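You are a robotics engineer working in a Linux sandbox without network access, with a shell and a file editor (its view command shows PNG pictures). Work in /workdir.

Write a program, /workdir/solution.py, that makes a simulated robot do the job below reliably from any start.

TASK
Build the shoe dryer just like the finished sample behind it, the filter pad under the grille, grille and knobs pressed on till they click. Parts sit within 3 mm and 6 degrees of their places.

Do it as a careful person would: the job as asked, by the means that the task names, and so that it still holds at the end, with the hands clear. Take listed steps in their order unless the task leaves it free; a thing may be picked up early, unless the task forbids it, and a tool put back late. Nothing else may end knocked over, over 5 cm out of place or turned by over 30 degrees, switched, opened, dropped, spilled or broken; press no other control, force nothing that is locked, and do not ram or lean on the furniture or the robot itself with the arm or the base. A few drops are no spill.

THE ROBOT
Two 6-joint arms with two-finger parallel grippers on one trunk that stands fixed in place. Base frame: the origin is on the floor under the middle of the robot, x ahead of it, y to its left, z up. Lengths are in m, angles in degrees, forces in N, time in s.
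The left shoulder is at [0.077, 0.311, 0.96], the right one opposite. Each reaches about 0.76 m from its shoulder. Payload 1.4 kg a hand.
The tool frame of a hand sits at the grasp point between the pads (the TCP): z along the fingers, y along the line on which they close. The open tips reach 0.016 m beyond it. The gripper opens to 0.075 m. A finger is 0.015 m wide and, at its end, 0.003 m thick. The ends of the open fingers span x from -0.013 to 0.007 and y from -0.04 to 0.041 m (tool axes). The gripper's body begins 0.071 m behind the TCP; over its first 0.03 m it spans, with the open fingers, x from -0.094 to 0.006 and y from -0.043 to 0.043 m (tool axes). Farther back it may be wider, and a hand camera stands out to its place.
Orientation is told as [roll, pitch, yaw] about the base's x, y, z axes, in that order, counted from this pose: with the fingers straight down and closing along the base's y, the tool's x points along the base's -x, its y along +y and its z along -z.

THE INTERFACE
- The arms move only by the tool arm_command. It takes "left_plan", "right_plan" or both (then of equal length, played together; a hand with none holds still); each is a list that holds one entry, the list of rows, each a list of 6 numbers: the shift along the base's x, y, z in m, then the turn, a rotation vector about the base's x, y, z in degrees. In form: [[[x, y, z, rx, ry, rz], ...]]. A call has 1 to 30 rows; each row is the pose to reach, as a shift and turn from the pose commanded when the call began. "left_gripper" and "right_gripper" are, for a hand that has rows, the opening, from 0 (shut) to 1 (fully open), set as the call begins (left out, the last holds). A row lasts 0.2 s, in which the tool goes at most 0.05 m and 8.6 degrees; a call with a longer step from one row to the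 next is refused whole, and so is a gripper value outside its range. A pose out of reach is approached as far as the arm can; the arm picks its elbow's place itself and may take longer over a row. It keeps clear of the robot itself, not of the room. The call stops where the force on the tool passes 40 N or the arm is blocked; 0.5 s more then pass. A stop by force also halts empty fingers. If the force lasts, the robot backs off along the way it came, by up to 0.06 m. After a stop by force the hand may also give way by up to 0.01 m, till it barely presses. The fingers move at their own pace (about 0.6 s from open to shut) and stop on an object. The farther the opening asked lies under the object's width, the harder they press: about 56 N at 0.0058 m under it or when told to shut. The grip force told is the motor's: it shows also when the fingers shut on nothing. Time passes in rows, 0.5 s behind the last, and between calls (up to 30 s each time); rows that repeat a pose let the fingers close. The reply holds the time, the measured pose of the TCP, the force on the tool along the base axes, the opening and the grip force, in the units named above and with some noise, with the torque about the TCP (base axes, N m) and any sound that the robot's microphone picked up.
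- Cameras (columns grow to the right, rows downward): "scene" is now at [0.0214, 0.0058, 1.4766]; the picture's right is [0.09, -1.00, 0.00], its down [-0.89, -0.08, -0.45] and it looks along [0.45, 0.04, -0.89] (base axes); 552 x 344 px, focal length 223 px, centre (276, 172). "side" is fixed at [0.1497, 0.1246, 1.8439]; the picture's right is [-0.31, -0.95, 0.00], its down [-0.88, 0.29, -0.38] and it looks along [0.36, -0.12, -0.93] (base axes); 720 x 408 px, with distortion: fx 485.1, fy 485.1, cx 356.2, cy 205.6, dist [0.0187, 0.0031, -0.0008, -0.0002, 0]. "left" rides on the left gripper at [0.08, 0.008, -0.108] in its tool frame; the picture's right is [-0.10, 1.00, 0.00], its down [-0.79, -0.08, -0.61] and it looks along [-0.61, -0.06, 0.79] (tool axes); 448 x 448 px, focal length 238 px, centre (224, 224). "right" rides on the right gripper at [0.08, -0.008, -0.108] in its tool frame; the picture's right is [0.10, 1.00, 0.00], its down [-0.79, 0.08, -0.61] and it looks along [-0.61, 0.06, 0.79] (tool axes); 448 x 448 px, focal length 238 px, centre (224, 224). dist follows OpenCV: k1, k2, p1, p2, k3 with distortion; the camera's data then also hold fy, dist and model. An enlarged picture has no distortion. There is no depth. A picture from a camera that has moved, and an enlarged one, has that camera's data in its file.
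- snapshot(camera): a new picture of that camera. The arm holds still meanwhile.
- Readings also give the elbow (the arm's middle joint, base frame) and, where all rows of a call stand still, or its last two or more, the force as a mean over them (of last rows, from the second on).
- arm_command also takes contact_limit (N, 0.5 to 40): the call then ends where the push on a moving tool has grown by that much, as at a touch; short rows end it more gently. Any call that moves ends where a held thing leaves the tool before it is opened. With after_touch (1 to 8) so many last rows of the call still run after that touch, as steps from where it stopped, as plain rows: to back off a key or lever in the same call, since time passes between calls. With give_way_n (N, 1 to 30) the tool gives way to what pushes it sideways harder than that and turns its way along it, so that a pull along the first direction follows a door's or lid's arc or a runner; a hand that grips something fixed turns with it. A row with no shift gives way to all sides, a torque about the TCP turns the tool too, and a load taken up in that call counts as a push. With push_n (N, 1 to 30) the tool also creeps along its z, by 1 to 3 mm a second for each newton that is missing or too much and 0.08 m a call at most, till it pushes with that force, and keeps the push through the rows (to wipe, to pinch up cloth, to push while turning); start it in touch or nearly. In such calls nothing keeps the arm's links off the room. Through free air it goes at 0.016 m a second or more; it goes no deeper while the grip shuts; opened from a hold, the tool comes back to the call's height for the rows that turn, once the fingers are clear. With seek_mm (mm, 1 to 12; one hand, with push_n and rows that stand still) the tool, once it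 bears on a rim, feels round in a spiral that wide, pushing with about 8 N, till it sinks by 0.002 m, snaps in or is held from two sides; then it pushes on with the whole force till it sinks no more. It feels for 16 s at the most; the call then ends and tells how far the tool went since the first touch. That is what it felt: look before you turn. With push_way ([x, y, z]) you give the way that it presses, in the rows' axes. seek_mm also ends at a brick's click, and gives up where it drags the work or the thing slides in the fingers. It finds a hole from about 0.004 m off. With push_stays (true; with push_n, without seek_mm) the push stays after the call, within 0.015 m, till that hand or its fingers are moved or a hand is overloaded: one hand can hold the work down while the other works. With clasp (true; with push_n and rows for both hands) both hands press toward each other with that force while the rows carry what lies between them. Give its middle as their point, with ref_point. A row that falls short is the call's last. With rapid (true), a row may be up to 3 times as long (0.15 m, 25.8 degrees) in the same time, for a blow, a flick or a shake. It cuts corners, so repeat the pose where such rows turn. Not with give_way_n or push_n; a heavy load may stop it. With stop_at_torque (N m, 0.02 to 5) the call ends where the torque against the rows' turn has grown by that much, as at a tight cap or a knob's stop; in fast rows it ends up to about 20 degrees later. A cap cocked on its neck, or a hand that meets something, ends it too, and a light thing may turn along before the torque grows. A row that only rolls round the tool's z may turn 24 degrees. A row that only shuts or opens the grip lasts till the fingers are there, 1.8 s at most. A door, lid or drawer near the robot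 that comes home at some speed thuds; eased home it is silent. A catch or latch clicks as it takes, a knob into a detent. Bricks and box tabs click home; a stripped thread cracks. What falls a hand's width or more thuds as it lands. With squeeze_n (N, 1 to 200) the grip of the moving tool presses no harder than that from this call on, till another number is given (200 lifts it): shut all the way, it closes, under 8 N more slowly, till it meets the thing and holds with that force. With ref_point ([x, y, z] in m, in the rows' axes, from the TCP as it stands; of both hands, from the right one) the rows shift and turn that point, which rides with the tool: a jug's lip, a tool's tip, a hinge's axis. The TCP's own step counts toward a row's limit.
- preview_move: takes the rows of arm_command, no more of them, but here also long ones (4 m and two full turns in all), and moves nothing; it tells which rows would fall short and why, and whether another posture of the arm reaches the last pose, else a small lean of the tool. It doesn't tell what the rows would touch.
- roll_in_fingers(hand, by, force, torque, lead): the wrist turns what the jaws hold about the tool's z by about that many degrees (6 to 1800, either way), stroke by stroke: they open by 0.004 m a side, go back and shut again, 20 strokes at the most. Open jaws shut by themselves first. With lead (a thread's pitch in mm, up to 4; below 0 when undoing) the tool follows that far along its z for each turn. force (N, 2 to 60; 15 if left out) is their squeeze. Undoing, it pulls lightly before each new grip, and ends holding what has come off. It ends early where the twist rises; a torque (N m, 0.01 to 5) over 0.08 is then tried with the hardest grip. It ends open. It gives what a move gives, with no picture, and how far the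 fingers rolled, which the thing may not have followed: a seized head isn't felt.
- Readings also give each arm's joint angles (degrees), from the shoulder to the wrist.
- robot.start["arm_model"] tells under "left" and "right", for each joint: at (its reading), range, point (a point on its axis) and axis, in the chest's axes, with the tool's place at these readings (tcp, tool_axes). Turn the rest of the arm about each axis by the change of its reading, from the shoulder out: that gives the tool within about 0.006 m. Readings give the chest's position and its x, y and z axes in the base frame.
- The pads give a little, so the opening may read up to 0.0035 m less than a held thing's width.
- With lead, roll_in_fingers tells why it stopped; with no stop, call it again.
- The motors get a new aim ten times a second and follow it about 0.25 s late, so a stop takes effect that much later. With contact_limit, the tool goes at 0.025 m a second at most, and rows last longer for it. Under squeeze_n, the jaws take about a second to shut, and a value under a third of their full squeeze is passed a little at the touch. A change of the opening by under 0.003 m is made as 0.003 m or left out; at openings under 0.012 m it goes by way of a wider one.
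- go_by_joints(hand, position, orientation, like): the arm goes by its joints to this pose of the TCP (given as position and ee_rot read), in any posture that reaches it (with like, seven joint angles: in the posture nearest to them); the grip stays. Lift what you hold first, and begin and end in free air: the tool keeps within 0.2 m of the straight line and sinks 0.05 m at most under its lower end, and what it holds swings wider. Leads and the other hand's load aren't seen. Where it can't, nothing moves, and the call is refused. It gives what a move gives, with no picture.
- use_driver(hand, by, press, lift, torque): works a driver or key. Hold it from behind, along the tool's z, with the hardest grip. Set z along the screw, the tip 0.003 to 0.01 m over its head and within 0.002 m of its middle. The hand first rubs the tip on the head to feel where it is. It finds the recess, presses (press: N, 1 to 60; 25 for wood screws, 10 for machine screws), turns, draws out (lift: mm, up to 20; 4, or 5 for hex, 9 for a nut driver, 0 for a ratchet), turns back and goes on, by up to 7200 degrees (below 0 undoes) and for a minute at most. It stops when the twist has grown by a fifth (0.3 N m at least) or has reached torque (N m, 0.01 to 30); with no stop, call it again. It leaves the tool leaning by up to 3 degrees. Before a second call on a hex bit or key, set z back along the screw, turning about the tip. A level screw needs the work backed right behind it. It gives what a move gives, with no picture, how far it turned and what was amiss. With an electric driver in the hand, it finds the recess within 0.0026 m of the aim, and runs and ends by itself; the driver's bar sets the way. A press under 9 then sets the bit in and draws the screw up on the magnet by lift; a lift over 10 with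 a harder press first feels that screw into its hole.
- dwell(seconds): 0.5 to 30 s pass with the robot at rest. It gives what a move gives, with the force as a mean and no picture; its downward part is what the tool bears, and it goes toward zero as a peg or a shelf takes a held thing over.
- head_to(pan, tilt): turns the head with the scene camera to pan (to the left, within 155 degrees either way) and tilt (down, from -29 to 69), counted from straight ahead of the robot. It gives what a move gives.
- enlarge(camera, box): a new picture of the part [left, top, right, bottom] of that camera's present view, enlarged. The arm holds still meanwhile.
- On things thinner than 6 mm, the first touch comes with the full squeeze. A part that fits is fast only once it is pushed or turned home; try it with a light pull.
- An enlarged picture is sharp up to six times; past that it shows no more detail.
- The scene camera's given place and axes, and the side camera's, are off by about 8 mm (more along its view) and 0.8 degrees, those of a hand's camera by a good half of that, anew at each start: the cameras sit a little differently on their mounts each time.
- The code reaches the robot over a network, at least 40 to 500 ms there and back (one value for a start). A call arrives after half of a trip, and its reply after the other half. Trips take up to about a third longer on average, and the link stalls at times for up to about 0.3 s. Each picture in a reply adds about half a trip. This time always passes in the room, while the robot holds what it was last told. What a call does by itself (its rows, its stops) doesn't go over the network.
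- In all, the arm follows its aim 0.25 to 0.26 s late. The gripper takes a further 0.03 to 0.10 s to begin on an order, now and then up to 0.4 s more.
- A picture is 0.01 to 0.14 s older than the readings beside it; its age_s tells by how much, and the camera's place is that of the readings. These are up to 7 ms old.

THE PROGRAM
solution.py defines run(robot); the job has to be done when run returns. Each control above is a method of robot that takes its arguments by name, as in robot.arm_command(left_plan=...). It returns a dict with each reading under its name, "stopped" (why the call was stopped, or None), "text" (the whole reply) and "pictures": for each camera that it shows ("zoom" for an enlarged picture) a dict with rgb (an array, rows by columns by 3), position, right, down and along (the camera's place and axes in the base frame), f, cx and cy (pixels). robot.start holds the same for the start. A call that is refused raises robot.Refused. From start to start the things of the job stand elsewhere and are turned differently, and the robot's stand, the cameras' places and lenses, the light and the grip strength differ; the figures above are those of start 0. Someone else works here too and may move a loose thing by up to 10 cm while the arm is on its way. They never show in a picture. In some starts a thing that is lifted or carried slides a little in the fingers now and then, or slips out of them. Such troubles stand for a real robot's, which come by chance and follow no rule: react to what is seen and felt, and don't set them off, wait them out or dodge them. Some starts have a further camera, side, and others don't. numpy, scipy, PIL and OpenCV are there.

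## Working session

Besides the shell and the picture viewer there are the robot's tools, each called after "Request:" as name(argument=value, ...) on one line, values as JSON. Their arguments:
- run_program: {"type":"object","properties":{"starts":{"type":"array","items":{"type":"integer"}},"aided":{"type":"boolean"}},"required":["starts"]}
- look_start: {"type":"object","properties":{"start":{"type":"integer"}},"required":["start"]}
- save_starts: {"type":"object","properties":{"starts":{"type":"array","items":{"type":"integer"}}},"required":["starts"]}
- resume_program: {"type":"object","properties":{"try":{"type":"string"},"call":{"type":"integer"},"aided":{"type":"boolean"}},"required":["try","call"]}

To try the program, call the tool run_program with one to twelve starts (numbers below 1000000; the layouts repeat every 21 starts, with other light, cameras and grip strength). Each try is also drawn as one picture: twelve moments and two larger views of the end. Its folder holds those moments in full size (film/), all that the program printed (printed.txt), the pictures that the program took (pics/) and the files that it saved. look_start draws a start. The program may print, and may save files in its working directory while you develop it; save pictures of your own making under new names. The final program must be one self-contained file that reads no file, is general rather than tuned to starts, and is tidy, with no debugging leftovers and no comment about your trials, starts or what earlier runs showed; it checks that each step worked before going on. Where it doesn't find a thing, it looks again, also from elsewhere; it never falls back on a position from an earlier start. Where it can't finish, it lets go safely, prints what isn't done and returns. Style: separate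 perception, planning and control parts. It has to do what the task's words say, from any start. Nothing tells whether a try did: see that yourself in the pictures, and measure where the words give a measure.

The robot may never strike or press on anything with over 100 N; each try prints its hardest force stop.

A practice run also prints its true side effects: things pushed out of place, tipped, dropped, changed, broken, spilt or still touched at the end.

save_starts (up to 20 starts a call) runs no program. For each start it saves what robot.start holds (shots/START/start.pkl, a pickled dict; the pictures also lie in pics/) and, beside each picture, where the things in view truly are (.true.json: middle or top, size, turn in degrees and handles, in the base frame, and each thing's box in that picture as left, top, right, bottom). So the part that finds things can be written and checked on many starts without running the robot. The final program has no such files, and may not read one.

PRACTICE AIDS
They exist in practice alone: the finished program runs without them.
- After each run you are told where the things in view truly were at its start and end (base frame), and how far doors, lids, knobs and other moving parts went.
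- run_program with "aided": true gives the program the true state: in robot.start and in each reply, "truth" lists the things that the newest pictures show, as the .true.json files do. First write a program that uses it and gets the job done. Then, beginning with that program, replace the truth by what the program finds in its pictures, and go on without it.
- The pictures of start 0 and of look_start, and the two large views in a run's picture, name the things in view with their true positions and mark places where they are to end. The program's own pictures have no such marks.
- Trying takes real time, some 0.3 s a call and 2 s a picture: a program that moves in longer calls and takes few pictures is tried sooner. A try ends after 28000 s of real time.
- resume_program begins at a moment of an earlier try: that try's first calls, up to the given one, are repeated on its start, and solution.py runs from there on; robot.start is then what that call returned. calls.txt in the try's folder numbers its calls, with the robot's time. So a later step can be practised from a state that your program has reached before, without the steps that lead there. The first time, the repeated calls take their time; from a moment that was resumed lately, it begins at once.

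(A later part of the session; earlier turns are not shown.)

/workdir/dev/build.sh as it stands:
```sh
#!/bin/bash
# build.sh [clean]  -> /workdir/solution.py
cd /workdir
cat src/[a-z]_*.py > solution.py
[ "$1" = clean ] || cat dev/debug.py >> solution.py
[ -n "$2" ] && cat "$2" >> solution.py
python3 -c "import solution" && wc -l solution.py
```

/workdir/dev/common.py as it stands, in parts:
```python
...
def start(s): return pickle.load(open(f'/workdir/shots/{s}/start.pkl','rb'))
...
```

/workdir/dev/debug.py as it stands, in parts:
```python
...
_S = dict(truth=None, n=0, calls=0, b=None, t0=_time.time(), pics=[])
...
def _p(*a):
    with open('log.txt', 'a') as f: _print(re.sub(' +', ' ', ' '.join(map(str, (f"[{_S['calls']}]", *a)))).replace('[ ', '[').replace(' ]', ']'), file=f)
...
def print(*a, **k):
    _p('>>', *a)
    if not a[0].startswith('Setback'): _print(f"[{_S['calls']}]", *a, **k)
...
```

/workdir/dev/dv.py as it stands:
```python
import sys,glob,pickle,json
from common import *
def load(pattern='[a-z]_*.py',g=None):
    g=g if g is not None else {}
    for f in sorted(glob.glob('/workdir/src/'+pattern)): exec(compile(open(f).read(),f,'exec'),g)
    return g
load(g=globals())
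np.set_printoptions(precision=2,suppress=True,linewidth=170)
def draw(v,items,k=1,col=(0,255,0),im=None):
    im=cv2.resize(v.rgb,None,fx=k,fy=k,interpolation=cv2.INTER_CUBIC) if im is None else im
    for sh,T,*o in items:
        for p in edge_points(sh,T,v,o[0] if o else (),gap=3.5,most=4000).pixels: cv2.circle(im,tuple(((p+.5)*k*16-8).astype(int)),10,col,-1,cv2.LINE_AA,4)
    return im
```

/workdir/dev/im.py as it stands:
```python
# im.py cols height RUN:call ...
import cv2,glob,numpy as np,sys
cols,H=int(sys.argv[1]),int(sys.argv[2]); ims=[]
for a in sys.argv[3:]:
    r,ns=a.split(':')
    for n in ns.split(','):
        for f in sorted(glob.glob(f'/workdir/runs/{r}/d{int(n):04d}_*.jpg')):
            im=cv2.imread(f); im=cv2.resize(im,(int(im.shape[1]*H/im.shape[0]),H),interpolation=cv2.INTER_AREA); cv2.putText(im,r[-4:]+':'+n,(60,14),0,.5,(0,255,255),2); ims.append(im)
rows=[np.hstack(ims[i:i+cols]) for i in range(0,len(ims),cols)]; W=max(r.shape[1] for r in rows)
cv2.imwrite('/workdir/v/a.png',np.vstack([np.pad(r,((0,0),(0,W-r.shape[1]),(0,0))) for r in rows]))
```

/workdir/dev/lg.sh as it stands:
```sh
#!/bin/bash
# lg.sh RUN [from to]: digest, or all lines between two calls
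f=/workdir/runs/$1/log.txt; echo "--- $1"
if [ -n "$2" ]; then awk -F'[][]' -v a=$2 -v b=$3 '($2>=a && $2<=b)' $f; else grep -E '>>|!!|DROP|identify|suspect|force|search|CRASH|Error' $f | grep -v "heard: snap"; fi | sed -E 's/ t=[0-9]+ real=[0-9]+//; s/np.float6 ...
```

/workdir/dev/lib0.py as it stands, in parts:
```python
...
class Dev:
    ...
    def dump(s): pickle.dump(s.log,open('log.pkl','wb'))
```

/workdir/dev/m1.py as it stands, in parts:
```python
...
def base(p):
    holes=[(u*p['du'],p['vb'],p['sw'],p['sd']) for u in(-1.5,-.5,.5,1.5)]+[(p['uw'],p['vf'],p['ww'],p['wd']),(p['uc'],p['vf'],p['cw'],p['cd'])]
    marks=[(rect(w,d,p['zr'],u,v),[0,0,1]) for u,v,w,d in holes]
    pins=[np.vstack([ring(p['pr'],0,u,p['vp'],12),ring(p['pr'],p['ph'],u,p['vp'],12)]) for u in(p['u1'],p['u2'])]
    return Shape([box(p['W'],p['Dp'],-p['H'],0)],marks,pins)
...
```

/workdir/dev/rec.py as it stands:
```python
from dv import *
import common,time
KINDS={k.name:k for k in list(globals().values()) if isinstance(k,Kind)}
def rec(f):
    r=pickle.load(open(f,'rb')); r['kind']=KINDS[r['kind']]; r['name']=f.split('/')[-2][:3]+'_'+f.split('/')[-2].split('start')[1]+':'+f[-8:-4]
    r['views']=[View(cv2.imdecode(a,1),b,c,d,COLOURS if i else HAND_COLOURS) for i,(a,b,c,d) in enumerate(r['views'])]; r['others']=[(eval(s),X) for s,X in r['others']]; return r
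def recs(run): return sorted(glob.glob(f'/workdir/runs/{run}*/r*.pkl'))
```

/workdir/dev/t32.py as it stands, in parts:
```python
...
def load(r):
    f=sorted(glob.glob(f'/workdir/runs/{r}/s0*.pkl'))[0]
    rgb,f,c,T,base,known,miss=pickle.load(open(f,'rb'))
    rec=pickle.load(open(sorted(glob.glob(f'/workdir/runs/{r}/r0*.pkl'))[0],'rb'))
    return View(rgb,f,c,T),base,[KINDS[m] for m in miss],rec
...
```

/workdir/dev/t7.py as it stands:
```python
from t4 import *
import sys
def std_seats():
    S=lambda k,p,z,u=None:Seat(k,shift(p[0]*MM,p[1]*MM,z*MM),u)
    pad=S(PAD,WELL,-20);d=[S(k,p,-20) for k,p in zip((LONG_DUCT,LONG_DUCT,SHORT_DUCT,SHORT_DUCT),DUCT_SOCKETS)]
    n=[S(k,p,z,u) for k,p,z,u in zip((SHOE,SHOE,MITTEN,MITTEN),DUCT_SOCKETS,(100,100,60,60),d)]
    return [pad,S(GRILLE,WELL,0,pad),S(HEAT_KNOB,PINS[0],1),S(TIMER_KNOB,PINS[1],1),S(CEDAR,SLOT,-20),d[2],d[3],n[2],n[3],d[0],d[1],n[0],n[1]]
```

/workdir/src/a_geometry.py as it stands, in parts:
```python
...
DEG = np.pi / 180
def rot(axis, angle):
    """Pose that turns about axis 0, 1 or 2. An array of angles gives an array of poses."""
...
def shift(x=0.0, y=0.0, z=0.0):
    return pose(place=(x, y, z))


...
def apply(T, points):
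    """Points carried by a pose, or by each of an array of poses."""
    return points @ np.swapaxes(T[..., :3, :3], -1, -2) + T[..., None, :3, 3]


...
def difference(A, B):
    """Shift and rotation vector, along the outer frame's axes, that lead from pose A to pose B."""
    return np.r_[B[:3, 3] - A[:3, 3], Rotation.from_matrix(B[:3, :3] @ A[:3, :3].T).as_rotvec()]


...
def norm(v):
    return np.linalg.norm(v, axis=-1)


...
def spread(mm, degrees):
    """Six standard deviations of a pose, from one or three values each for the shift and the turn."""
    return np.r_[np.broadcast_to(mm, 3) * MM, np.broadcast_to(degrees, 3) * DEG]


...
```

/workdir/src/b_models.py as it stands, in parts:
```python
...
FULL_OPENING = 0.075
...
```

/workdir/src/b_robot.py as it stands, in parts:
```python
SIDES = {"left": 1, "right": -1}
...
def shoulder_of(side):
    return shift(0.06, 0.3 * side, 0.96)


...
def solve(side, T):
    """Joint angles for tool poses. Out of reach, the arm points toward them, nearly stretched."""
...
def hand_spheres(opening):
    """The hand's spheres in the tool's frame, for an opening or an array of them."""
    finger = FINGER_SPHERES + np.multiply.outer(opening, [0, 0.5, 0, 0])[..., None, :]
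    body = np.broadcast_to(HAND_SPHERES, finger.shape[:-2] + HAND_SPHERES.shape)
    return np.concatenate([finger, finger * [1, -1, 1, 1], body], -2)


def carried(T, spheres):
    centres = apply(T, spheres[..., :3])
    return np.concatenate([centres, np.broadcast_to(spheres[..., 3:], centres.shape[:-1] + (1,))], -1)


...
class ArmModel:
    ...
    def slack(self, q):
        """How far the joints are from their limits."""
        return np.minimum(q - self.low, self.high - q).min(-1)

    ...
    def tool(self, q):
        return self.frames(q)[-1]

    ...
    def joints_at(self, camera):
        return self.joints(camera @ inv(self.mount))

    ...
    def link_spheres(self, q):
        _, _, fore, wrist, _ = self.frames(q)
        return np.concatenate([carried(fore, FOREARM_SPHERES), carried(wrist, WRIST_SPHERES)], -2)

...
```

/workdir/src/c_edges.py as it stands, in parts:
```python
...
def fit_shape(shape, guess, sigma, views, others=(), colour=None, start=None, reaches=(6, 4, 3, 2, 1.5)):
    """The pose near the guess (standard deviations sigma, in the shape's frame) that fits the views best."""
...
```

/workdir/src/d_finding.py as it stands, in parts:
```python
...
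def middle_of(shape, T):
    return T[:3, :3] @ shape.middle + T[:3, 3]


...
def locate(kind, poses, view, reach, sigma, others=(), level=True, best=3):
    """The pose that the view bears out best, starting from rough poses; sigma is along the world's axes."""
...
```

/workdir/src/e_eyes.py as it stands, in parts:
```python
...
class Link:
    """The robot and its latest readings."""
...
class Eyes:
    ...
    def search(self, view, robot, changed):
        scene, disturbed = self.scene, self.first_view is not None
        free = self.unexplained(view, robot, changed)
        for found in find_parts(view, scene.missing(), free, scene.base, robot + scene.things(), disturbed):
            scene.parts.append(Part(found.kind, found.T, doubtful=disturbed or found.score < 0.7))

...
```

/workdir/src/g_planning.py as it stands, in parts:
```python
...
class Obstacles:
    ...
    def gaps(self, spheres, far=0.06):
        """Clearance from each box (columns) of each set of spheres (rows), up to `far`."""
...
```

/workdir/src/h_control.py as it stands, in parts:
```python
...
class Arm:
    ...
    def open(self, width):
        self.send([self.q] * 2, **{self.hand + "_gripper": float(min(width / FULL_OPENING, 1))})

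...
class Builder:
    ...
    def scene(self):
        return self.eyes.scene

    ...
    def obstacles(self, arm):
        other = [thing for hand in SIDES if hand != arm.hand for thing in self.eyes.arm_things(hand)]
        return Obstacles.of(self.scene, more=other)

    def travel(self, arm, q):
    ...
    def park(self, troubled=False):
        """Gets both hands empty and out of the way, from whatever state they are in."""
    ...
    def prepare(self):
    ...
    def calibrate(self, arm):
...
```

```bash
cd /workdir && cat dev/t16.py; W=200 dev/lg.sh 027_start9 674 730; python3 dev/im.py 4 330 027_start9:14 2>&1 | tail -2; ls runs/027_start9 | head -20
```

```text
from t7 import *
def scene_of(s):
    B=pickle.load(open('bases.pkl','rb'))[s];seats=std_seats();S=B@shift(0,.29,.068)
    sc=Scene(B,[(PLINTH,S),(BASE,S)]+[(x.kind.shape,S@x.place) for x in seats],seats)
    seen=[]
    for t in truth(s):
        if t['name'] in KINDS and not any(norm(np.array(t['centre'])-c)<.01 for c in seen):
            seen.append(t['centre']);sc.parts.append(Part(KINDS[t['name']],tpose(t)))
    sc.spots=table_spots(sc)
    return sc,[ArmModel(k,np.eye(4),np.arctan2(B[1,1],B[0,1])) for k in SIDES.values()]
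def tl(T): return round(np.degrees(np.arccos(-T[2,2]))*(1 if T[2,0]<=0 else -1))
if __name__=='__main__':
  for s in map(int,sys.argv[1:]):
    sc,M=scene_of(s);t0=time.time();out=[];bad=0
    for n in range(30):
        if not sc.open_seats: break
        m=next_move(sc,M)
        if m is None: out.append('STUCK '+str([x.kind.name for x in sc.open_seats]));break
        mod=M[m.arm];k=m.part.kind
        q=[parked(mod),mod.joints(backed_off(k,m.part.T,m.part.T@m.grasp)),mod.joints(shift(z=LIFT)@m.part.T@m.grasp),mod.joints(shift(z=LIFT+k.entry*bool(m.seat))@m.place@m.grasp),mod.joints(backed_off(k,m.place,m.place@m.grasp))]
        r1=route(mod,q[0],q[1],hand_spheres(m.width+.02),Obstacles.of(sc))
        body=np.vstack([hand_spheres(m.width),np.c_[apply(inv(m.grasp),k.shape.skin),np.zeros(len(k.shape.skin))]])
        r2=route(mod,q[2],q[3],body,Obstacles.of(sc,[m.part]))
        out.append(f"{k.name.replace('filter ','')[:3]}{'LR'[m.arm]}{'' if m.seat else '*'}{'~' if m.skewed else ''}:{m.cost:.1f}/{tl(m.part.T@m.grasp)}>{tl(m.place@m.grasp)}")
        m.part.T=m.place
        if m.seat: m.seat.part=m.part
        r3=route(mod,q[4],q[0],hand_spheres(m.width+.008),Obstacles.of(sc))
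        if any(r is None for r in(r1,r2,r3)): out[-1]+=' NOROUTE'+str([r is None for r in(r1,r2,r3)])
    print(s,len(sc.parts),f'{time.time()-t0:.0f}s',len(out),' '.join(out),flush=True)
--- 027_start9
[674] == shoe nozzle right table skewed cost 3.6 w 64 tilt 52>52 from [741.1 -113. 741.2] to [371.6 290.9 741.2]
[677] look 0.91 moved [4.6 4.2 -1.1 0.2 0.3 -1.] e[4.1 4.3 -1.2] t0 tool err 
[680] look 0.85 moved [7.3 1.5 -1.1 -0.1 0. -0.] e[11.4 5.9 -2.3] t0 tool err [7.4 1. -0.9 0.2 -0.2 -0.]
[682] force right [-25.5 -5.7 3.8] ['pick', 'reach_for', 'come_to']
[683] force right [-25.4 -5.3 5.2] ['pick', 'reach_for', 'come_to']
[684] !! [] stopped in row 2 (right hand): the force on the tool passed its limit at 40 N (the readings are from after the stop); the commanded pose is now the measured one
[684] >> Setback: the right arm was stopped (stopped in row 2 (right hand): the force on the tool passed its limit at 40 N (the readings are from after the stop); the commanded pose is now the measure
[691] == shoe nozzle right table skewed cost 4.3 w 67 tilt 46>46 from [743. -113.4 738.9] to [354.7 131.2 741.2]
[694] look 0.94 moved [2.7 4.5 1. 0.2 0.1 -0.4] e[4.3 4.2 -1.4] t0 tool err 
[701] look 0.90 moved [5.9 0.9 0.6 -0.3 -0.3 -0.2] e[10.1 5.2 -0.8] t0 tool err [6.8 0.4 -12.7 -0.3 -0.3 -0.1]
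[703] !! [] stopped in row 5 (right hand): the force on the tool passed its limit at 40 N (the readings are from after the stop); the commanded pose is now the measured one
[703] >> Setback: the right arm was stopped (stopped in row 5 (right hand): the force on the tool passed its limit at 40 N (the readings are from after the stop); the commanded pose is now the measure
[710] == shoe nozzle right table skewed cost 4.2 w 66 tilt 58>58 from [741.6 -113.2 740.4] to [357.8 -107.7 741.2]
[713] look 0.89 moved [4.2 3.7 -0.1 0.2 0.4 0.] e[4.4 3.6 -0.9] t0 tool err 
[720] look 0.86 moved [11.3 1.8 -0.8 -0.2 0.1 -0.1] e[15.7 5.5 -1.8] t0 tool err [9.5 0.9 -16. -0.4 0.6 -0.1]
[721] !! [] stopped in row 7 (right hand): the force on the tool passed its limit at 40 N (the readings are from after the stop); the commanded pose is now the measured one
[721] >> Setback: the right arm was stopped (stopped in row 7 (right hand): the force on the tool passed its limit at 40 N (the readings are from after the stop); the commanded pose is now the measure
[728] == shoe nozzle right table skewed cost 4.6 w 64 tilt 52>52 from [742.8 -113.4 739.4] to [371.6 290.9 741.2]
calls.txt
d0014_search.jpg
d0029_tips.jpg
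d0045_tips.jpg
d0049_look.jpg
d0053_look.jpg
d0056_hold.jpg
d0060_seat.jpg
d0062_hold.jpg
d0064_hold.jpg
d0079_look.jpg
d0082_look.jpg
d0085_hold.jpg
d0090_seat.jpg
d0096_seat.jpg
d0102_seat.jpg
d0106_seat.jpg
d0111_seat.jpg
d0119_look.jpg
d0122_look.jpg
```

View /workdir/runs/027_start9/d0014_search.jpg

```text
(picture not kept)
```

```bash
cd /workdir && grep -E "calib|base" runs/027_start9/log.txt | cut -c1-260; sed -n 674,684p runs/027_start9/calls.txt | cut -c1-300; grep "== " runs/027_start9/log.txt | cut -c1-140 | head -16
```

```text
[8] base [532.1 81.8 791.2] -89.86981605444441 [('heat ', 48, 1), ('timer', 98, 1), ('cedar', 0, 1), ('short', 31, 1), ('short', 93, 1), ('mitte', 31, 1), ('mitte', 93, 1), ('long ', -93, 1), ('long ', -31, 1), ('shoe ', -93, 1), ('shoe ', -31, 1)] [101. 99.1 
[14] true base? [519.7 79.9 790.] [0.3 0.1 -0. -0. 0. 0.]
[29] calib left 7 res [0.6 0.3 0.5 0.2 0.1 0.1] [0.1 -0.6 1.2 -1. -0.1 1.5 1.2 -0. 0.1 13.4 -1.4 3.8 0.2 -0.4 0.1 -2.7 -1.4 -2.2 0.1 0.3 -0.6] [103.3 99.2 97.6]
[45] calib right 7 res [0.8 0.4 0.4 0.1 0.1 0.1] [-0.6 0.9 -0.2 5.3 0.4 3.1 0.2 -0. 0.2 29.1 -1. 1.4 -0.2 -0.1 -0.2 -10.6 -2.9 6.5 0.4 0. 0.1] [103.2 99.2 97.8]
674 1214.0 s enlarge
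675 1216.6 s arm_command
676 1223.1 s arm_command
677 1223.5 s enlarge
678 1226.7 s arm_command
679 1229.2 s arm_command
680 1229.6 s enlarge
681 1232.3 s arm_command
682 1234.8 s arm_command
683 1237.2 s arm_command
684 1238.3 s arm_command
[46] == filter pad left seat cost 1.4 w 32 tilt 0>0 from [388.2 -67.1 741.2] to [500.3 151.7 771.2] t=120 real=74
[75] == filter pad left seat cost 1.5 w 32 tilt -5>-5 from [452.8 280.6 741.2] to [500.3 151.7 771.2] t=177 real=112
[116] == filter grille left seat cost 1.6 w 44 tilt 0>0 from [356.6 143.5 741.2] to [500.3 151.7 791.2] t=244 real=162
[168] == heat knob left seat cost 1.4 w 28 tilt 0>0 from [389.8 459.4 741.2] to [500.5 33.7 792.2] t=333 real=229
[264] == timer knob right seat cost 1.3 w 28 tilt 0>0 from [327.6 -283.4 741.2] to [500.6 -16.3 792.2] t=491 real=353
[313] == cedar block right seat cost 1.3 w 16 tilt 30>30 from [516. -169.5 741.2] to [500.4 81.7 771.2] t=578 real=423
[355] == short duct left seat cost 1.1 w 32 tilt 30>30 from [515. 347.7 741.2] to [562.4 50.8 771.2] t=653 real=478
[397] == short duct right seat cost 1.1 w 32 tilt 30>30 from [348.5 -189.9 741.2] to [562.5 -11.2 771.2] t=722 real=530
[450] == mitten nozzle left seat cost 1.4 w 42 tilt 45>45 from [386.5 -253.4 741.2] to [562.4 50.8 851.2] t=814 real=603
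[481] == mitten nozzle left table cost 3.2 w 22 tilt 40>40 from [641.2 77.5 741.2] to [352.3 21.3 741.2] t=870 real=641
[502] == mitten nozzle right seat cost 1.4 w 22 tilt -25>-25 from [360. 13.3 741.2] to [562.5 -11.2 851.2] t=918 real=677
[563] == long duct left seat cost 1.0 w 32 tilt 20>20 from [528.5 507.4 741.2] to [562.1 174.8 771.2] t=1018 real=766
[598] == long duct right seat cost 2.2 w 32 tilt 60>60 from [645.6 9.5 741.2] to [562.2 112.8 771.2] t=1075 real=810
[632] == shoe nozzle left seat cost 1.1 w 34 tilt 25>25 from [377.5 245.6 741.2] to [562.1 174.8 891.2] t=1139 real=865
[674] == shoe nozzle right table skewed cost 3.6 w 64 tilt 52>52 from [741.1 -113. 741.2] to [371.6 290.9 741.2] t=1212 real=920
[691] == shoe nozzle right table skewed cost 4.3 w 67 tilt 46>46 from [743. -113.4 738.9] to [354.7 131.2 741.2] t=1248 real=937
```

```bash
cd /workdir && cat dev/x1.py; echo ----; cat dev/x2.py; echo ----; cat > dev/t33.py <<'EOF'
from rec import *
import sys
run=sys.argv[1]
for n in sys.argv[2:]:
    r=rec(f'/workdir/runs/{run}/r{int(n):04d}.pkl'); k=r['kind']; v=r['views'][0]
    F=locate(k,[r['T']],v,.015,spread([2.5,2.5,1.2],[.6,.6,4]),r['others'],best=1)
    G=fit_shape(k.shape,F.T,spread(15,8),[v],r['others'],k.colour,reaches=(6,4,4,3,3,2,2,1.5))
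    W=r['W']; t=min((t for t in r['truth'] if t['name']==k.name),key=lambda t:norm(np.array(t['centre'])-F.T[:3,3]))
    c=apply(W,middle_of(k.shape,G.T)[None])[0]
    print(n,'q',round(F.fit.quality,2),round(G.quality,2),'free-constrained',(difference(F.T,G.T)/spread(1,1)).round(1),'e',((c-t['centre'])*1000).round(1),'up',np.degrees(G.T[:2,2]).round(1),'cam',(v.T[:3,3]*1000).round(),v.T[:3,2].round(2))
EOF
cd dev && python3 t33.py 027_start9 677 680 694 701 713 720 731 734
```

```text
def run(robot):
    b = Builder(robot); _S['b'] = b; b.park(); arm = b.arms['right']; L = b.link
    def show(tag):
        r = L.reply; _p(tag, 'cmd', solve(-1, arm.command) / DEG, 'got', L.joints('right') / DEG, 'F', r['right_ft_force'], 'e', _e(arm.command, L.tool('right')), r['text'].split('\n')[0][:200])
    Q = lambda lean, elbow, pitch=20: np.array([-30, lean - (elbow + 64) / 2, elbow, pitch - lean + (elbow + 64) / 2 - elbow, 0, 0]) * DEG
    for lean, pitch in ((55, 20), (80, 40)):
        arm.follow([Q(lean, -45, pitch)], .03); show('at')
        for elbow in (-60, -63, -65, -67, -70, -76):
            T = chain(-1, Q(lean, elbow, pitch))[-1]
            _p(elbow, robot.preview_move(right_plan=[[(difference(arm.command, T) / spread(1000, 1)).tolist()]])['text'][:200])
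        for elbow in (-58, -60, -62, -63, -64, -65, -66, -67, -60, -50):
            try: arm.send([Q(lean, elbow, pitch)] * 3)
            except Setback as s: _p(s)
            show(f'{lean} {elbow}')
            if elbow == -67: _p(L.reply['text'])
----


def run(robot):
    import pickle
    link = Link(robot); hand = 'left'; T0 = link.tool(hand); cmd = T0; rec = []
    def go(T, n=4):
        nonlocal cmd
        rows = [(difference(cmd, moved(cmd, difference(cmd, T) * min(k / n, 1))) / spread(1000, 1)).tolist() for k in range(1, n + 4)]
        r = link.call('arm_command', left_plan=[rows]); cmd = T
        rec.append((cmd, link.tool(hand), r['left_ft_force'], r['left_ft_torque'], r['stopped']))
        print(np.round(difference(T0, cmd) / spread(1, 1)), np.round(difference(T0, link.tool(hand)) / spread(1, 1), 1), r['left_ft_force'], r['left_ft_torque'], 'snap' in r['text'], r['stopped'])
    for z in (10, 20):
        go(shift(z=-z * MM) @ T0)
    q0, q = solve(1, cmd), link.joints(hand)
    height = lambda q: (chain(1, q)[-1] @ shift(z=PINCH))[..., 2, 3]
    per = -(height(q + np.eye(6) * 1e-5) - height(q)) / 1e-5 / np.array([80, 80, 80, 15, 10, 10])
    for F in (3, 6, 10, 14, 18, 22, 26, 30, 34, 24, 12, 0):
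        go(chain(1, q0 + F * per)[-1], 6)
    go(T0)
    pickle.dump(rec, open('rec.pkl', 'wb'))
----
677 q 0.93 0.92 free-constrained [ 0.1  0.2 -0.1  0.2  0.1  0.2] e [ 4.3  4.5 -1.3] up [ 0.3 -0.4] cam [ 638. -237.  830.] [ 0.68  0.73 -0.01]
680 q 0.86 0.85 free-constrained [ 0.3  0.3 -0.   0.1 -0.1 -0.1] e [11.5  5.9 -2.4] up [ 0.3 -0.1] cam [ 659. -211.  780.] [ 0.69  0.72 -0.02]
694 q 0.93 0.92 free-constrained [ 0.   0.  -0.   0.1  0.  -0. ] e [ 4.4  4.3 -1.4] up [ 0.4 -0.4] cam [ 608. -184.  852.] [ 0.88  0.47 -0.1 ]
701 q 0.89 0.87 free-constrained [ 0.2  0.1 -0.1 -0.1 -0.  -0.1] e [11.3  5.8 -1.6] up [0.4 0.3] cam [ 623. -170.  812.] [ 0.87  0.48 -0.12]
713 q 0.92 0.93 free-constrained [ 0.3  0.8 -0.2  0.4  0.2  0.4] e [ 4.6  4.2 -1.1] up [ 0.7 -0.6] cam [ 664. -260.  816.] [0.53 0.84 0.09]
720 q 0.88 0.86 free-constrained [ 0.2  0.5 -0.1  0.1  0.   0.2] e [15.9  5.8 -1.9] up [ 0.7 -0. ] cam [ 685. -235.  787.] [0.52 0.85 0.1 ]
731 q 0.94 0.92 free-constrained [ 0.1  0.1 -0.   0.1 -0.1 -0.1] e [ 4.4  4.6 -1.4] up [ 0.4 -0.2] cam [ 641. -234.  838.] [ 0.69  0.73 -0.01]Traceback (most recent call last):
  File "/workdir/dev/t33.py", line 5, in <module>
    r=rec(f'/workdir/runs/{run}/r{int(n):04d}.pkl'); k=r['kind']; v=r['views'][0]
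  File "/workdir/dev/rec.py", line 5, in rec
    r=pickle.load(open(f,'rb')); r['kind']=KINDS[r['kind']]; r['name']=f.split('/')[-2][:3]+'_'+f.split('/')[-2].split('start')[1]+':'+f[-8:-4]
                  ~~~~^^^^^^^^
FileNotFoundError: [Errno 2] No such file or directory: '/workdir/runs/027_start9/r0734.pkl'
```

```bash
cd /workdir && cat > dev/t34.py <<'EOF'
import glob,re,numpy as np
np.set_printoptions(precision=1,suppress=True,linewidth=200)
for f in sorted(glob.glob('/workdir/runs/02[47]*/log.txt')):
    s=open(f).read(); a=lambda t:np.array(t.split(),float)
    b=re.search(r'\] base \[(.*?)\]',s); t=re.search(r'true base\? \[(.*?)\]',s)
    if not(b and t): continue
    d=a(b[1])-a(t[1])
    for m in re.finditer(r'calib (left|right) \d+ res \[(.*?)\] \[(.*?)\]',s):
        e=a(m[3]); print(f.split('/')[-2][:12].ljust(12),m[1][0],'q',e[:6],'sag',e[6:9],'root-d',e[9:12]-d,'mount',e[15:18])
EOF
python3 dev/t34.py; python3 - <<'EOF'
import pickle,glob
s=pickle.load(open(sorted(glob.glob('/workdir/shots/9/start.pkl'))[0],'rb'))
import json; print(json.dumps(s['arm_model']['right'])[:1500])
EOF
```

```text
024_start10  l q [ 0.  -0.1  0.4 -1.6  0.1  4.6] sag [ 0.5 -0.   0. ] root-d [-6.1 -3.3  4. ] mount [ 1.3 -2.9  4.9]
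024_start10  r q [ 0.1  0.   0.2 -0.5 -0.8 -0.2] sag [-0.3  0.2  0.3] root-d [-2.4  0.2  3.2] mount [-5.2  1.7 11.4]
024_start17  l q [-0.2 -1.   0.9  1.2  2.3  5.4] sag [1.4 0.1 0.3] root-d [ 7.9 -9.1 -1.5] mount [-1.5  1.4  0.6]
024_start17  r q [ 0.1 -0.3 -0.1 -3.2  0.1  2. ] sag [ 0.8 -0.  -0. ] root-d [-12.9  -4.6   1.1] mount [ 2.8 -1.3  0.2]
024_start19  l q [-0.4  0.1  0.5  0.4 -0.8 -0.4] sag [-0.2  0.2  0.3] root-d [6.9 6.6 2.4] mount [-2.2 -4.8 -6.5]
024_start19  r q [-0.6  0.6 -0.4  5.1 -0.8 -2.4] sag [ 0.2 -0.5  0. ] root-d [10.7  7.6 -2.7] mount [-0.   2.6  5.3]
024_start2   l q [-0.3  0.5  0.2  2.4  0.6  1.3] sag [ 0.4 -0.  -0. ] root-d [11.4  3.3  3.6] mount [ 0.4 -0.7 -1.3]
024_start2   r q [-0.4 -0.   0.6  0.4  0.5  0.2] sag [-0.  -0.1  0.4] root-d [1.4 3.  2.8] mount [4.7 0.1 4.4]
024_start35  l q [-0.5 -0.3 -1.2 -2.4 -0.  -1.7] sag [ 0.9 -0.3 -0.1] root-d [-17.1   9.   -1. ] mount [-3.1 -5.6  2. ]
024_start35  r q [-0.9 -0.1  0.4  2.1  2.2 -1.3] sag [ 0.7 -0.4 -0.2] root-d [ 5.5  4.1 -0.1] mount [ 5.7 -0.8  3.1]
024_start4   l q [ 0.4 -0.1  0.8 -1.4 -0.7  0.9] sag [ 0.5  0.3 -0. ] root-d [-3.6 -1.6  2.7] mount [ 1.  -4.6  2.1]
024_start4   r q [-0.1 -0.1  0.4  1.8 -1.7 -4.8] sag [0.4 0.1 0.3] root-d [ 6.9  8.5 -0.9] mount [ 0.8  2.7 -5.6]
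024_start6   l q [ 1.1  0.2  0.7  1.6 -1.   2.5] sag [ 0.1 -0.1  0.1] root-d [ 2.6 -6.6  2.7] mount [ 0.9  2.5 -2.4]
024_start6   r q [-0.   0.4  0.4  2.5 -0.2 -3.1] sag [0.1 0.2 0.4] root-d [9.8 1.6 1.7] mount [ 2.3 -6.5  3.4]
024_start8   l q [ 0.3  0.3  0.4  0.2 -0.4 -1.6] sag [1.1 0.1 0.1] root-d [-1.1 -0.   5.8] mount [-1.9  0.9 -1.2]
024_start8   r q [ 0.4 -0.6  1.7  3.  -1.1 -3.3] sag [0.3 0.5 0.7] root-d [20.5  2.6  0.7] mount [ 1.8 -0.4  5.3]
024_start9   l q [ 0.1 -0.5  1.1 -1.1 -0.1  1.5] sag [1.1 0.  0.2] root-d [ 0.6 -3.1  2.8] mount [-2.6 -1.4 -2.3]
024_start9   r q [-0.4  1.  -1.   6.2  0.3  3.5] sag [-0.  -0.1  0.3] root-d [17.1 -4.7 -3.4] mount [-10.6  -2.7   6.4]
027_start22  l q [-0.3  0.1 -0.4 -2.8  1.   3.8] sag [0.4 0.1 0. ] root-d [-13.1  -1.2  -0.1] mount [-0.1  1.8 -1.5]
027_start22  r q [-0.7 -0.1  0.2  3.2 -0.8 -1.9] sag [ 0.7 -0.1  0.1] root-d [10.8 12.1 -1. ] mount [1.9 1.3 9.1]
027_start26  l q [ 0.7 -0.3 -0.1  4.9 -0.1  0.6] sag [ 0.8 -0.3 -0.1] root-d [13.2 -4.4 -4.4] mount [ 5.   4.1 -8.3]
027_start26  r q [-1.   0.2  0.  -3.1  3.  -1. ] sag [ 0.5 -0.1 -0.1] root-d [-15.3   1.    2.4] mount [-1.5 -1.9 -2.1]
027_start28  l q [ 0.2  0.3  0.5  0.3 -1.1 -1.6] sag [0.7 0.1 0.1] root-d [3.1 0.6 4.7] mount [ 5.5 -3.6  2.1]
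027_start28  r q [-0.2 -0.2  0.1  0.4  1.9  1.3] sag [ 0.5 -0.1 -0. ] root-d [ 0.9 -5.   0.3] mount [-1.8 -4.5  6. ]
027_start32  l q [ 0.5  0.2  0.3 -1.1  0.9  0.8] sag [0.4 0.1 0.1] root-d [-9.7 -8.9  5.3] mount [-0.   3.3 -4.2]
027_start32  r q [ 0.9 -0.1  0.5 -0.7 -2.5 -1.8] sag [ 0.4  0.  -0.1] root-d [ 1.6 -2.5  4.5] mount [-3.5 -3.3  0.7]
027_start33  l q [ 0.2  1.5 -1.   7.   2.4  0.2] sag [ 0.8 -0.5 -0.1] root-d [18.  -5.9  1.3] mount [0.2 4.5 2.2]
027_start33  r q [ 0.3 -0.4 -0.3 -2.5 -1.  -1.3] sag [ 0.7 -0.1  0.1] root-d [-12.6  -0.1   0.7] mount [ 2.3  1.  -3.7]
027_start35  l q [-0.2 -0.9 -0.5 -2.3 -0.3 -1.4] sag [ 0.7 -0.4 -0.2] root-d [-16.3   5.1  -2.8] mount [-3.  -5.6  2.2]
027_start35  r q [-0.9 -0.1  0.4  2.   2.2 -1.3] sag [ 0.6 -0.4 -0.2] root-d [4.9 3.8 0.6] mount [ 5.6 -1.1  3.6]
027_start4   l q [ 0.5  0.1  1.  -1.7 -0.9  1.1] sag [ 0.7  0.1 -0. ] root-d [-4.2 -1.9  4.6] mount [ 0.7 -4.6  1.4]
027_start4   r q [-0.2 -0.1  0.5  1.8 -1.8 -4.8] sag [0.1 0.  0. ] root-d [ 6.6  9.2 -1.2] mount [ 0.8  2.8 -5.5]
027_start8   l q [ 0.3  0.3  0.3  0.3 -0.3 -1.7] sag [1.1 0.1 0.1] root-d [-0.9  0.2  5.9] mount [-1.8  0.9 -1.3]
027_start8   r q [ 0.4 -0.5  1.7  2.8 -1.2 -3.3] sag [0.2 0.5 0.7] root-d [20.6  2.8  1.5] mount [ 1.8 -0.5  5.2]
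027_start9   l q [ 0.1 -0.6  1.2 -1.  -0.1  1.5] sag [ 1.2 -0.   0.1] root-d [ 1.  -3.3  2.6] mount [-2.7 -1.4 -2.2]
027_start9   r q [-0.6  0.9 -0.2  5.3  0.4  3.1] sag [ 0.2 -0.   0.2] root-d [16.7 -2.9  0.2] mount [-10.6  -2.9   6.5]
{"at": [32.29, 17.75, 0.0, 84.93, 76.76, 89.56, 32.16], "range": [[-148.0, 173.0], [-88.0, 118.0], [0.0, 0.0], [2.0, 175.0], [-88.0, 88.0], [2.0, 178.0], [-118.0, 118.0]], "point": [[0.06, -0.3, -0.0409], [0.0769, -0.2893, 0.0], [0.0769, -0.2893, 0.0], [0.1449, -0.2463, 0.2514], [0.3581, -0.1116, 0.2562], [0.3921, -0.0901, 0.1825], [0.3589, -0.1108, 0.1469]], "axis": [[0.0, 0.0, 1.0], [-0.5342, 0.8453, 0.0], [0.0, 0.0, 0.0], [-0.5342, 0.8453, 0.0], [-0.5342, 0.8453, 0.0], [-0.8453, -0.5342, -0.0097], [0.0041, 0.0117, -0.9999]], "slides": [false, false, false, false, false, false, false], "tcp": [0.3154, -0.1094, 0.0157], "tool_axes": [[-1.0, -0.0023, -0.0041], [-0.0023, 0.9999, 0.0116], [0.0041, 0.0117, -0.9999]]}
```

```bash
cd /workdir && cat > dev/x3.py <<'EOF'


def run(robot):
    b = Builder(robot); _S['b'] = b; b.prepare(); out = {}
    for hand, arm in b.arms.items():
        model, target = arm.model, b.scene.base[:3, 3]; n0 = len(model.sightings)
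        x, y = target[:2] - shoulder_of(model.side)[:2, 3]
        cameras = [shift(*target) @ rot(2, np.arctan2(y, x) + around * DEG) @ rot(1, np.pi - slant * DEG) @ shift(z=-distance)
                   @ rot(2, (90 + roll) * DEG) @ rot(0, -look * DEG)
                   for around in range(-90, 91, 30) for slant in (0, 12, 25, 40, 55, 65) for distance in (.2, .26, .33, .4) for roll in (-35, 0, 35) for look in (-12, 12)]
        q = model.joints_at(np.array(cameras)); q = q[model.slack(q) > 3 * DEG]
        spheres = np.concatenate([carried(model.tool(q), hand_spheres(FULL_OPENING)), model.link_spheres(q)], -2)
        q = q[b.obstacles(arm).gaps(spheres).min(1) > 0.05]
        chosen = [s[0] for s in model.sightings]; w = np.array([1, 1, 2.5, 1, .6, .6])
        for _ in range(12):
            chosen.append(q[norm((q[:, None] - chosen) * w).min(1).argmax()])
            try: b.travel(arm, chosen[-1]); b.eyes.calibrate(hand)
            except Setback as s: _p(s)
        b.park(); out[hand] = dict(side=model.side, lens=model.lens, sightings=model.sightings, tcps=model.tcps, n0=n0, errors=model.errors)
    _pickle.dump((out, b.scene.base, _S['W'], {h: solve(SIDES[h], Link(robot).tool(h)) for h in SIDES}), open('cal.pkl', 'wb'))
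EOF
dev/build.sh dbg dev/x3.py
```

```text
2631 solution.py
```

Request:
run_program(starts=[9,8,33,35,26,22], aided=true)

```text
start 9: the program ran to its end; ended at 255 s after 97 calls; force stops 0; side effects: none; picture: runs/028_start9/film.png
truly, at the start (base frame, m): long duct middle [0.517, 0.505, 0.807], turned -90.0 degrees; long duct middle [0.633, 0.008, 0.807], turned 172.0 degrees; short duct middle [0.503, 0.346, 0.787], turned 96.0 degrees; short duct middle [0.336, -0.191, 0.787], turned 139.0 degrees; shoe nozzle middle [0.73, -0.105, 0.763], turned 175.0 degrees; shoe nozzle middle [0.361, 0.254, 0.763], turned -152.0 degrees; mitten nozzle middle [0.63, 0.075, 0.769], turned -67.0 degrees; mitten nozzle middle [0.373, -0.255, 0.769], turned 8.0 degrees; filter pad middle [0.375, -0.067, 0.749], turned 11.0 degrees; cedar block middle [0.503, -0.171, 0.762], turned -36.0 degrees; filter grille middle [0.344, 0.142, 0.746], turned -110.0 degrees; heat knob middle [0.378, 0.457, 0.749], turned 149.0 degrees; timer knob middle [0.314, -0.284, 0.749], turned 164.0 degrees; dryer base middle [0.52, 0.08, 0.771], turned -90.0 degrees
truly, at the end (base frame, m): long duct middle [0.517, 0.505, 0.807], turned -90.0 degrees; long duct middle [0.633, 0.008, 0.807], turned 172.0 degrees; short duct middle [0.503, 0.346, 0.787], turned 96.0 degrees; short duct middle [0.336, -0.191, 0.787], turned 139.0 degrees; shoe nozzle middle [0.73, -0.105, 0.763], turned 175.0 degrees; shoe nozzle middle [0.361, 0.254, 0.763], turned -152.0 degrees; mitten nozzle middle [0.63, 0.075, 0.769], turned -67.0 degrees; mitten nozzle middle [0.373, -0.255, 0.769], turned 8.0 degrees; filter pad middle [0.375, -0.067, 0.749], turned 11.0 degrees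; cedar block middle [0.503, -0.171, 0.762], turned -36.0 degrees; filter grille middle [0.344, 0.142, 0.746], turned -110.0 degrees; heat knob middle [0.378, 0.457, 0.749], turned 149.0 degrees; timer knob middle [0.314, -0.284, 0.749], turned 164.0 degrees

start 8: the program ran to its end; ended at 251 s after 100 calls; force stops 0; side effects: none; picture: runs/028_start8/film.png
truly, at the start (base frame, m): long duct middle [0.691, 0.027, 0.807], turned 70.0 degrees; long duct middle [0.563, -0.488, 0.807], turned 125.0 degrees; short duct middle [0.357, -0.282, 0.787], turned -119.0 degrees; short duct middle [0.602, -0.307, 0.787], turned -95.0 degrees; shoe nozzle middle [0.263, -0.284, 0.763], turned -107.0 degrees; shoe nozzle middle [0.491, 0.091, 0.763], turned -38.0 degrees; mitten nozzle middle [0.476, -0.021, 0.769], turned -32.0 degrees; mitten nozzle middle [0.352, -0.452, 0.769], turned 171.0 degrees; filter pad middle [0.325, -0.379, 0.749], turned -138.0 degrees; cedar block middle [0.492, -0.487, 0.762], turned -61.0 degrees; filter grille middle [0.346, -0.116, 0.746], turned 13.0 degrees; heat knob middle [0.35, -0.031, 0.749], turned 45.0 degrees; timer knob middle [0.294, -0.508, 0.749], turned -102.0 degrees; dryer base middle [0.47, -0.27, 0.771], turned -90.0 degrees
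truly, at the end (base frame, m): long duct middle [0.691, 0.027, 0.807], turned 70.0 degrees; long duct middle [0.563, -0.488, 0.807], turned 125.0 degrees; short duct middle [0.357, -0.282, 0.787], turned -119.0 degrees; short duct middle [0.602, -0.307, 0.787], turned -95.0 degrees; shoe nozzle middle [0.263, -0.284, 0.763], turned -107.0 degrees; shoe nozzle middle [0.491, 0.091, 0.763], turned -38.0 degrees; mitten nozzle middle [0.476, -0.021, 0.769], turned -32.0 degrees; mitten nozzle middle [0.352, -0.452, 0.769], turned 171.0 degrees; filter pad middle [0.325, -0.379, 0.749], turned -138.0 degrees; cedar block middle [0.492, -0.487, 0.762], turned -61.0 degrees; filter grille middle [0.346, -0.116, 0.746], turned 13.0 degrees; heat knob middle [0.35, -0.031, 0.749], turned 45.0 degrees; timer knob middle [0.294, -0.508, 0.749], turned -102.0 degrees; folded football shirt middle [0.425, 0.607, 0.791], turned -90.0 degrees; folded football shirt middle [0.42, 0.608, 0.771], turned -89.0 degrees; folded football shirt middle [0.419, 0.603, 0.75], turned -91.0 degrees

start 33: the program ran to its end; ended at 255 s after 95 calls; force stops 0; side effects: none; picture: runs/028_start33/film.png
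truly, at the start (base frame, m): long duct middle [0.468, 0.264, 0.807], turned 179.0 degrees; long duct middle [0.692, -0.334, 0.807], turned -168.0 degrees; short duct middle [0.589, 0.246, 0.787], turned -45.0 degrees; short duct middle [0.553, -0.336, 0.787], turned -11.0 degrees; shoe nozzle middle [0.419, -0.167, 0.763], turned -55.0 degrees; shoe nozzle middle [0.499, -0.021, 0.763], turned -49.0 degrees; mitten nozzle middle [0.736, 0.128, 0.769], turned -46.0 degrees; mitten nozzle middle [0.514, -0.542, 0.769], turned 108.0 degrees; filter pad middle [0.501, -0.119, 0.749], turned -67.0 degrees; cedar block middle [0.492, -0.31, 0.762], turned 98.0 degrees; filter grille middle [0.604, 0.092, 0.746], turned 97.0 degrees; heat knob middle [0.456, 0.157, 0.749], turned -67.0 degrees; timer knob middle [0.448, -0.422, 0.749], turned -70.0 degrees; dryer base middle [0.62, -0.12, 0.771], turned -90.0 degrees
truly, at the end (base frame, m): long duct middle [0.468, 0.264, 0.807], turned 179.0 degrees; long duct middle [0.692, -0.334, 0.807], turned -168.0 degrees; short duct middle [0.589, 0.246, 0.787], turned -45.0 degrees; short duct middle [0.553, -0.336, 0.787], turned -11.0 degrees; shoe nozzle middle [0.419, -0.167, 0.763], turned -55.0 degrees; shoe nozzle middle [0.499, -0.021, 0.763], turned -49.0 degrees; mitten nozzle middle [0.736, 0.128, 0.769], turned -46.0 degrees; mitten nozzle middle [0.514, -0.542, 0.769], turned 108.0 degrees; filter pad middle [0.501, -0.119, 0.749], turned -67.0 degrees; cedar block middle [0.492, -0.31, 0.762], turned 98.0 degrees; filter grille middle [0.604, 0.092, 0.746], turned 97.0 degrees; heat knob middle [0.456, 0.157, 0.749], turned -67.0 degrees; timer knob middle [0.448, -0.422, 0.749], turned -70.0 degrees

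start 35: the program ran to its end; ended at 233 s after 99 calls; force stops 0; side effects: none; picture: runs/028_start35/film.png
truly, at the start (base frame, m): long duct middle [0.534, 0.258, 0.807], turned 27.0 degrees; long duct middle [0.492, -0.115, 0.807], turned -114.0 degrees; short duct middle [0.756, 0.151, 0.787], turned -85.0 degrees; short duct middle [0.47, -0.047, 0.787], turned 48.0 degrees; shoe nozzle middle [0.783, -0.239, 0.763], turned -56.0 degrees; shoe nozzle middle [0.563, 0.149, 0.763], turned -175.0 degrees; mitten nozzle middle [0.578, 0.38, 0.769], turned 163.0 degrees; mitten nozzle middle [0.693, -0.255, 0.769], turned -91.0 degrees; filter pad middle [0.47, -0.193, 0.749], turned 143.0 degrees; cedar block middle [0.544, -0.346, 0.762], turned 106.0 degrees; filter grille middle [0.461, 0.044, 0.746], turned -21.0 degrees; heat knob middle [0.519, 0.329, 0.749], turned 29.0 degrees; timer knob middle [0.533, -0.419, 0.749], turned -145.0 degrees; dryer base middle [0.62, -0.02, 0.771], turned -90.0 degrees
truly, at the end (base frame, m): long duct middle [0.534, 0.258, 0.807], turned 27.0 degrees; long duct middle [0.492, -0.115, 0.807], turned -114.0 degrees; short duct middle [0.756, 0.151, 0.787], turned -85.0 degrees; short duct middle [0.47, -0.047, 0.787], turned 48.0 degrees; shoe nozzle middle [0.783, -0.239, 0.763], turned -56.0 degrees; shoe nozzle middle [0.563, 0.149, 0.763], turned -175.0 degrees; mitten nozzle middle [0.578, 0.38, 0.769], turned 163.0 degrees; mitten nozzle middle [0.693, -0.255, 0.769], turned -91.0 degrees; filter pad middle [0.47, -0.193, 0.749], turned 143.0 degrees; cedar block middle [0.544, -0.346, 0.762], turned 106.0 degrees; filter grille middle [0.461, 0.044, 0.746], turned -21.0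 degrees; heat knob middle [0.519, 0.329, 0.749], turned 29.0 degrees; timer knob middle [0.533, -0.419, 0.749], turned -145.0 degrees

start 26: the program ran to its end; ended at 220 s after 98 calls; force stops 0; side effects: none; picture: runs/028_start26/film.png
truly, at the start (base frame, m): long duct middle [0.705, 0.023, 0.807], turned -23.0 degrees; long duct middle [0.589, -0.271, 0.807], turned 8.0 degrees; short duct middle [0.581, 0.153, 0.787], turned -2.0 degrees; short duct middle [0.361, -0.432, 0.787], turned -110.0 degrees; shoe nozzle middle [0.419, -0.137, 0.763], turned 161.0 degrees; shoe nozzle middle [0.57, 0.336, 0.763], turned -40.0 degrees; mitten nozzle middle [0.623, 0.228, 0.769], turned 160.0 degrees; mitten nozzle middle [0.431, -0.469, 0.769], turned -160.0 degrees; filter pad middle [0.483, -0.297, 0.749], turned 39.0 degrees; cedar block middle [0.372, -0.325, 0.762], turned -143.0 degrees; filter grille middle [0.409, -0.016, 0.746], turned 6.0 degrees; heat knob middle [0.482, 0.232, 0.749], turned -113.0 degrees; timer knob middle [0.484, -0.366, 0.749], turned 54.0 degrees; dryer base middle [0.57, -0.07, 0.771], turned -90.0 degrees
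truly, at the end (base frame, m): long duct middle [0.705, 0.023, 0.807], turned -23.0 degrees; long duct middle [0.589, -0.271, 0.807], turned 8.0 degrees; short duct middle [0.581, 0.153, 0.787], turned -2.0 degrees; short duct middle [0.361, -0.432, 0.787], turned -110.0 degrees; shoe nozzle middle [0.419, -0.137, 0.763], turned 161.0 degrees; shoe nozzle middle [0.57, 0.336, 0.763], turned -40.0 degrees; mitten nozzle middle [0.623, 0.228, 0.769], turned 160.0 degrees; mitten nozzle middle [0.431, -0.469, 0.769], turned -160.0 degrees; filter pad middle [0.483, -0.297, 0.749], turned 39.0 degrees; cedar block middle [0.372, -0.325, 0.762], turned -143.0 degrees; filter grille middle [0.409, -0.016, 0.746], turned 6.0 degrees; heat knob middle [0.482, 0.232, 0.749], turned -113.0 degrees; timer knob middle [0.484, -0.366, 0.749], turned 54.0 degrees

start 22: the program ran to its end; ended at 271 s after 98 calls; force stops 0; side effects: none; picture: runs/028_start22/film.png
truly, at the start (base frame, m): long duct middle [0.731, -0.032, 0.807], turned 176.0 degrees; long duct middle [0.5, -0.426, 0.807], turned 123.0 degrees; short duct middle [0.516, 0.075, 0.787], turned 144.0 degrees; short duct middle [0.575, -0.4, 0.787], turned -18.0 degrees; shoe nozzle middle [0.4, -0.144, 0.763], turned 53.0 degrees; shoe nozzle middle [0.628, 0.01, 0.763], turned 89.0 degrees; mitten nozzle middle [0.532, 0.223, 0.769], turned 91.0 degrees; mitten nozzle middle [0.512, -0.517, 0.769], turned 162.0 degrees; filter pad middle [0.499, -0.353, 0.749], turned -103.0 degrees; cedar block middle [0.441, -0.204, 0.762], turned -100.0 degrees; filter grille middle [0.424, -0.032, 0.746], turned -158.0 degrees; heat knob middle [0.47, 0.166, 0.749], turned -86.0 degrees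; timer knob middle [0.428, -0.33, 0.749], turned 34.0 degrees; dryer base middle [0.57, -0.17, 0.771], turned -90.0 degrees; folded football shirt middle [0.525, 0.707, 0.791], turned -90.0 degrees; folded football shirt middle [0.52, 0.708, 0.771], turned -89.0 degrees
truly, at the end (base frame, m): long duct middle [0.731, -0.032, 0.807], turned 176.0 degrees; long duct middle [0.5, -0.426, 0.807], turned 123.0 degrees; short duct middle [0.516, 0.075, 0.787], turned 144.0 degrees; short duct middle [0.575, -0.4, 0.787], turned -18.0 degrees; shoe nozzle middle [0.4, -0.144, 0.763], turned 53.0 degrees; shoe nozzle middle [0.628, 0.01, 0.763], turned 89.0 degrees; mitten nozzle middle [0.532, 0.223, 0.769], turned 91.0 degrees; mitten nozzle middle [0.512, -0.517, 0.769], turned 162.0 degrees; filter pad middle [0.499, -0.353, 0.749], turned -103.0 degrees; cedar block middle [0.441, -0.204, 0.762], turned -100.0 degrees; filter grille middle [0.424, -0.032, 0.746], turned -158.0 degrees; heat knob middle [0.47, 0.166, 0.749], turned -86.0 degrees; timer knob middle [0.428, -0.33, 0.749], turned 34.0 degrees
```

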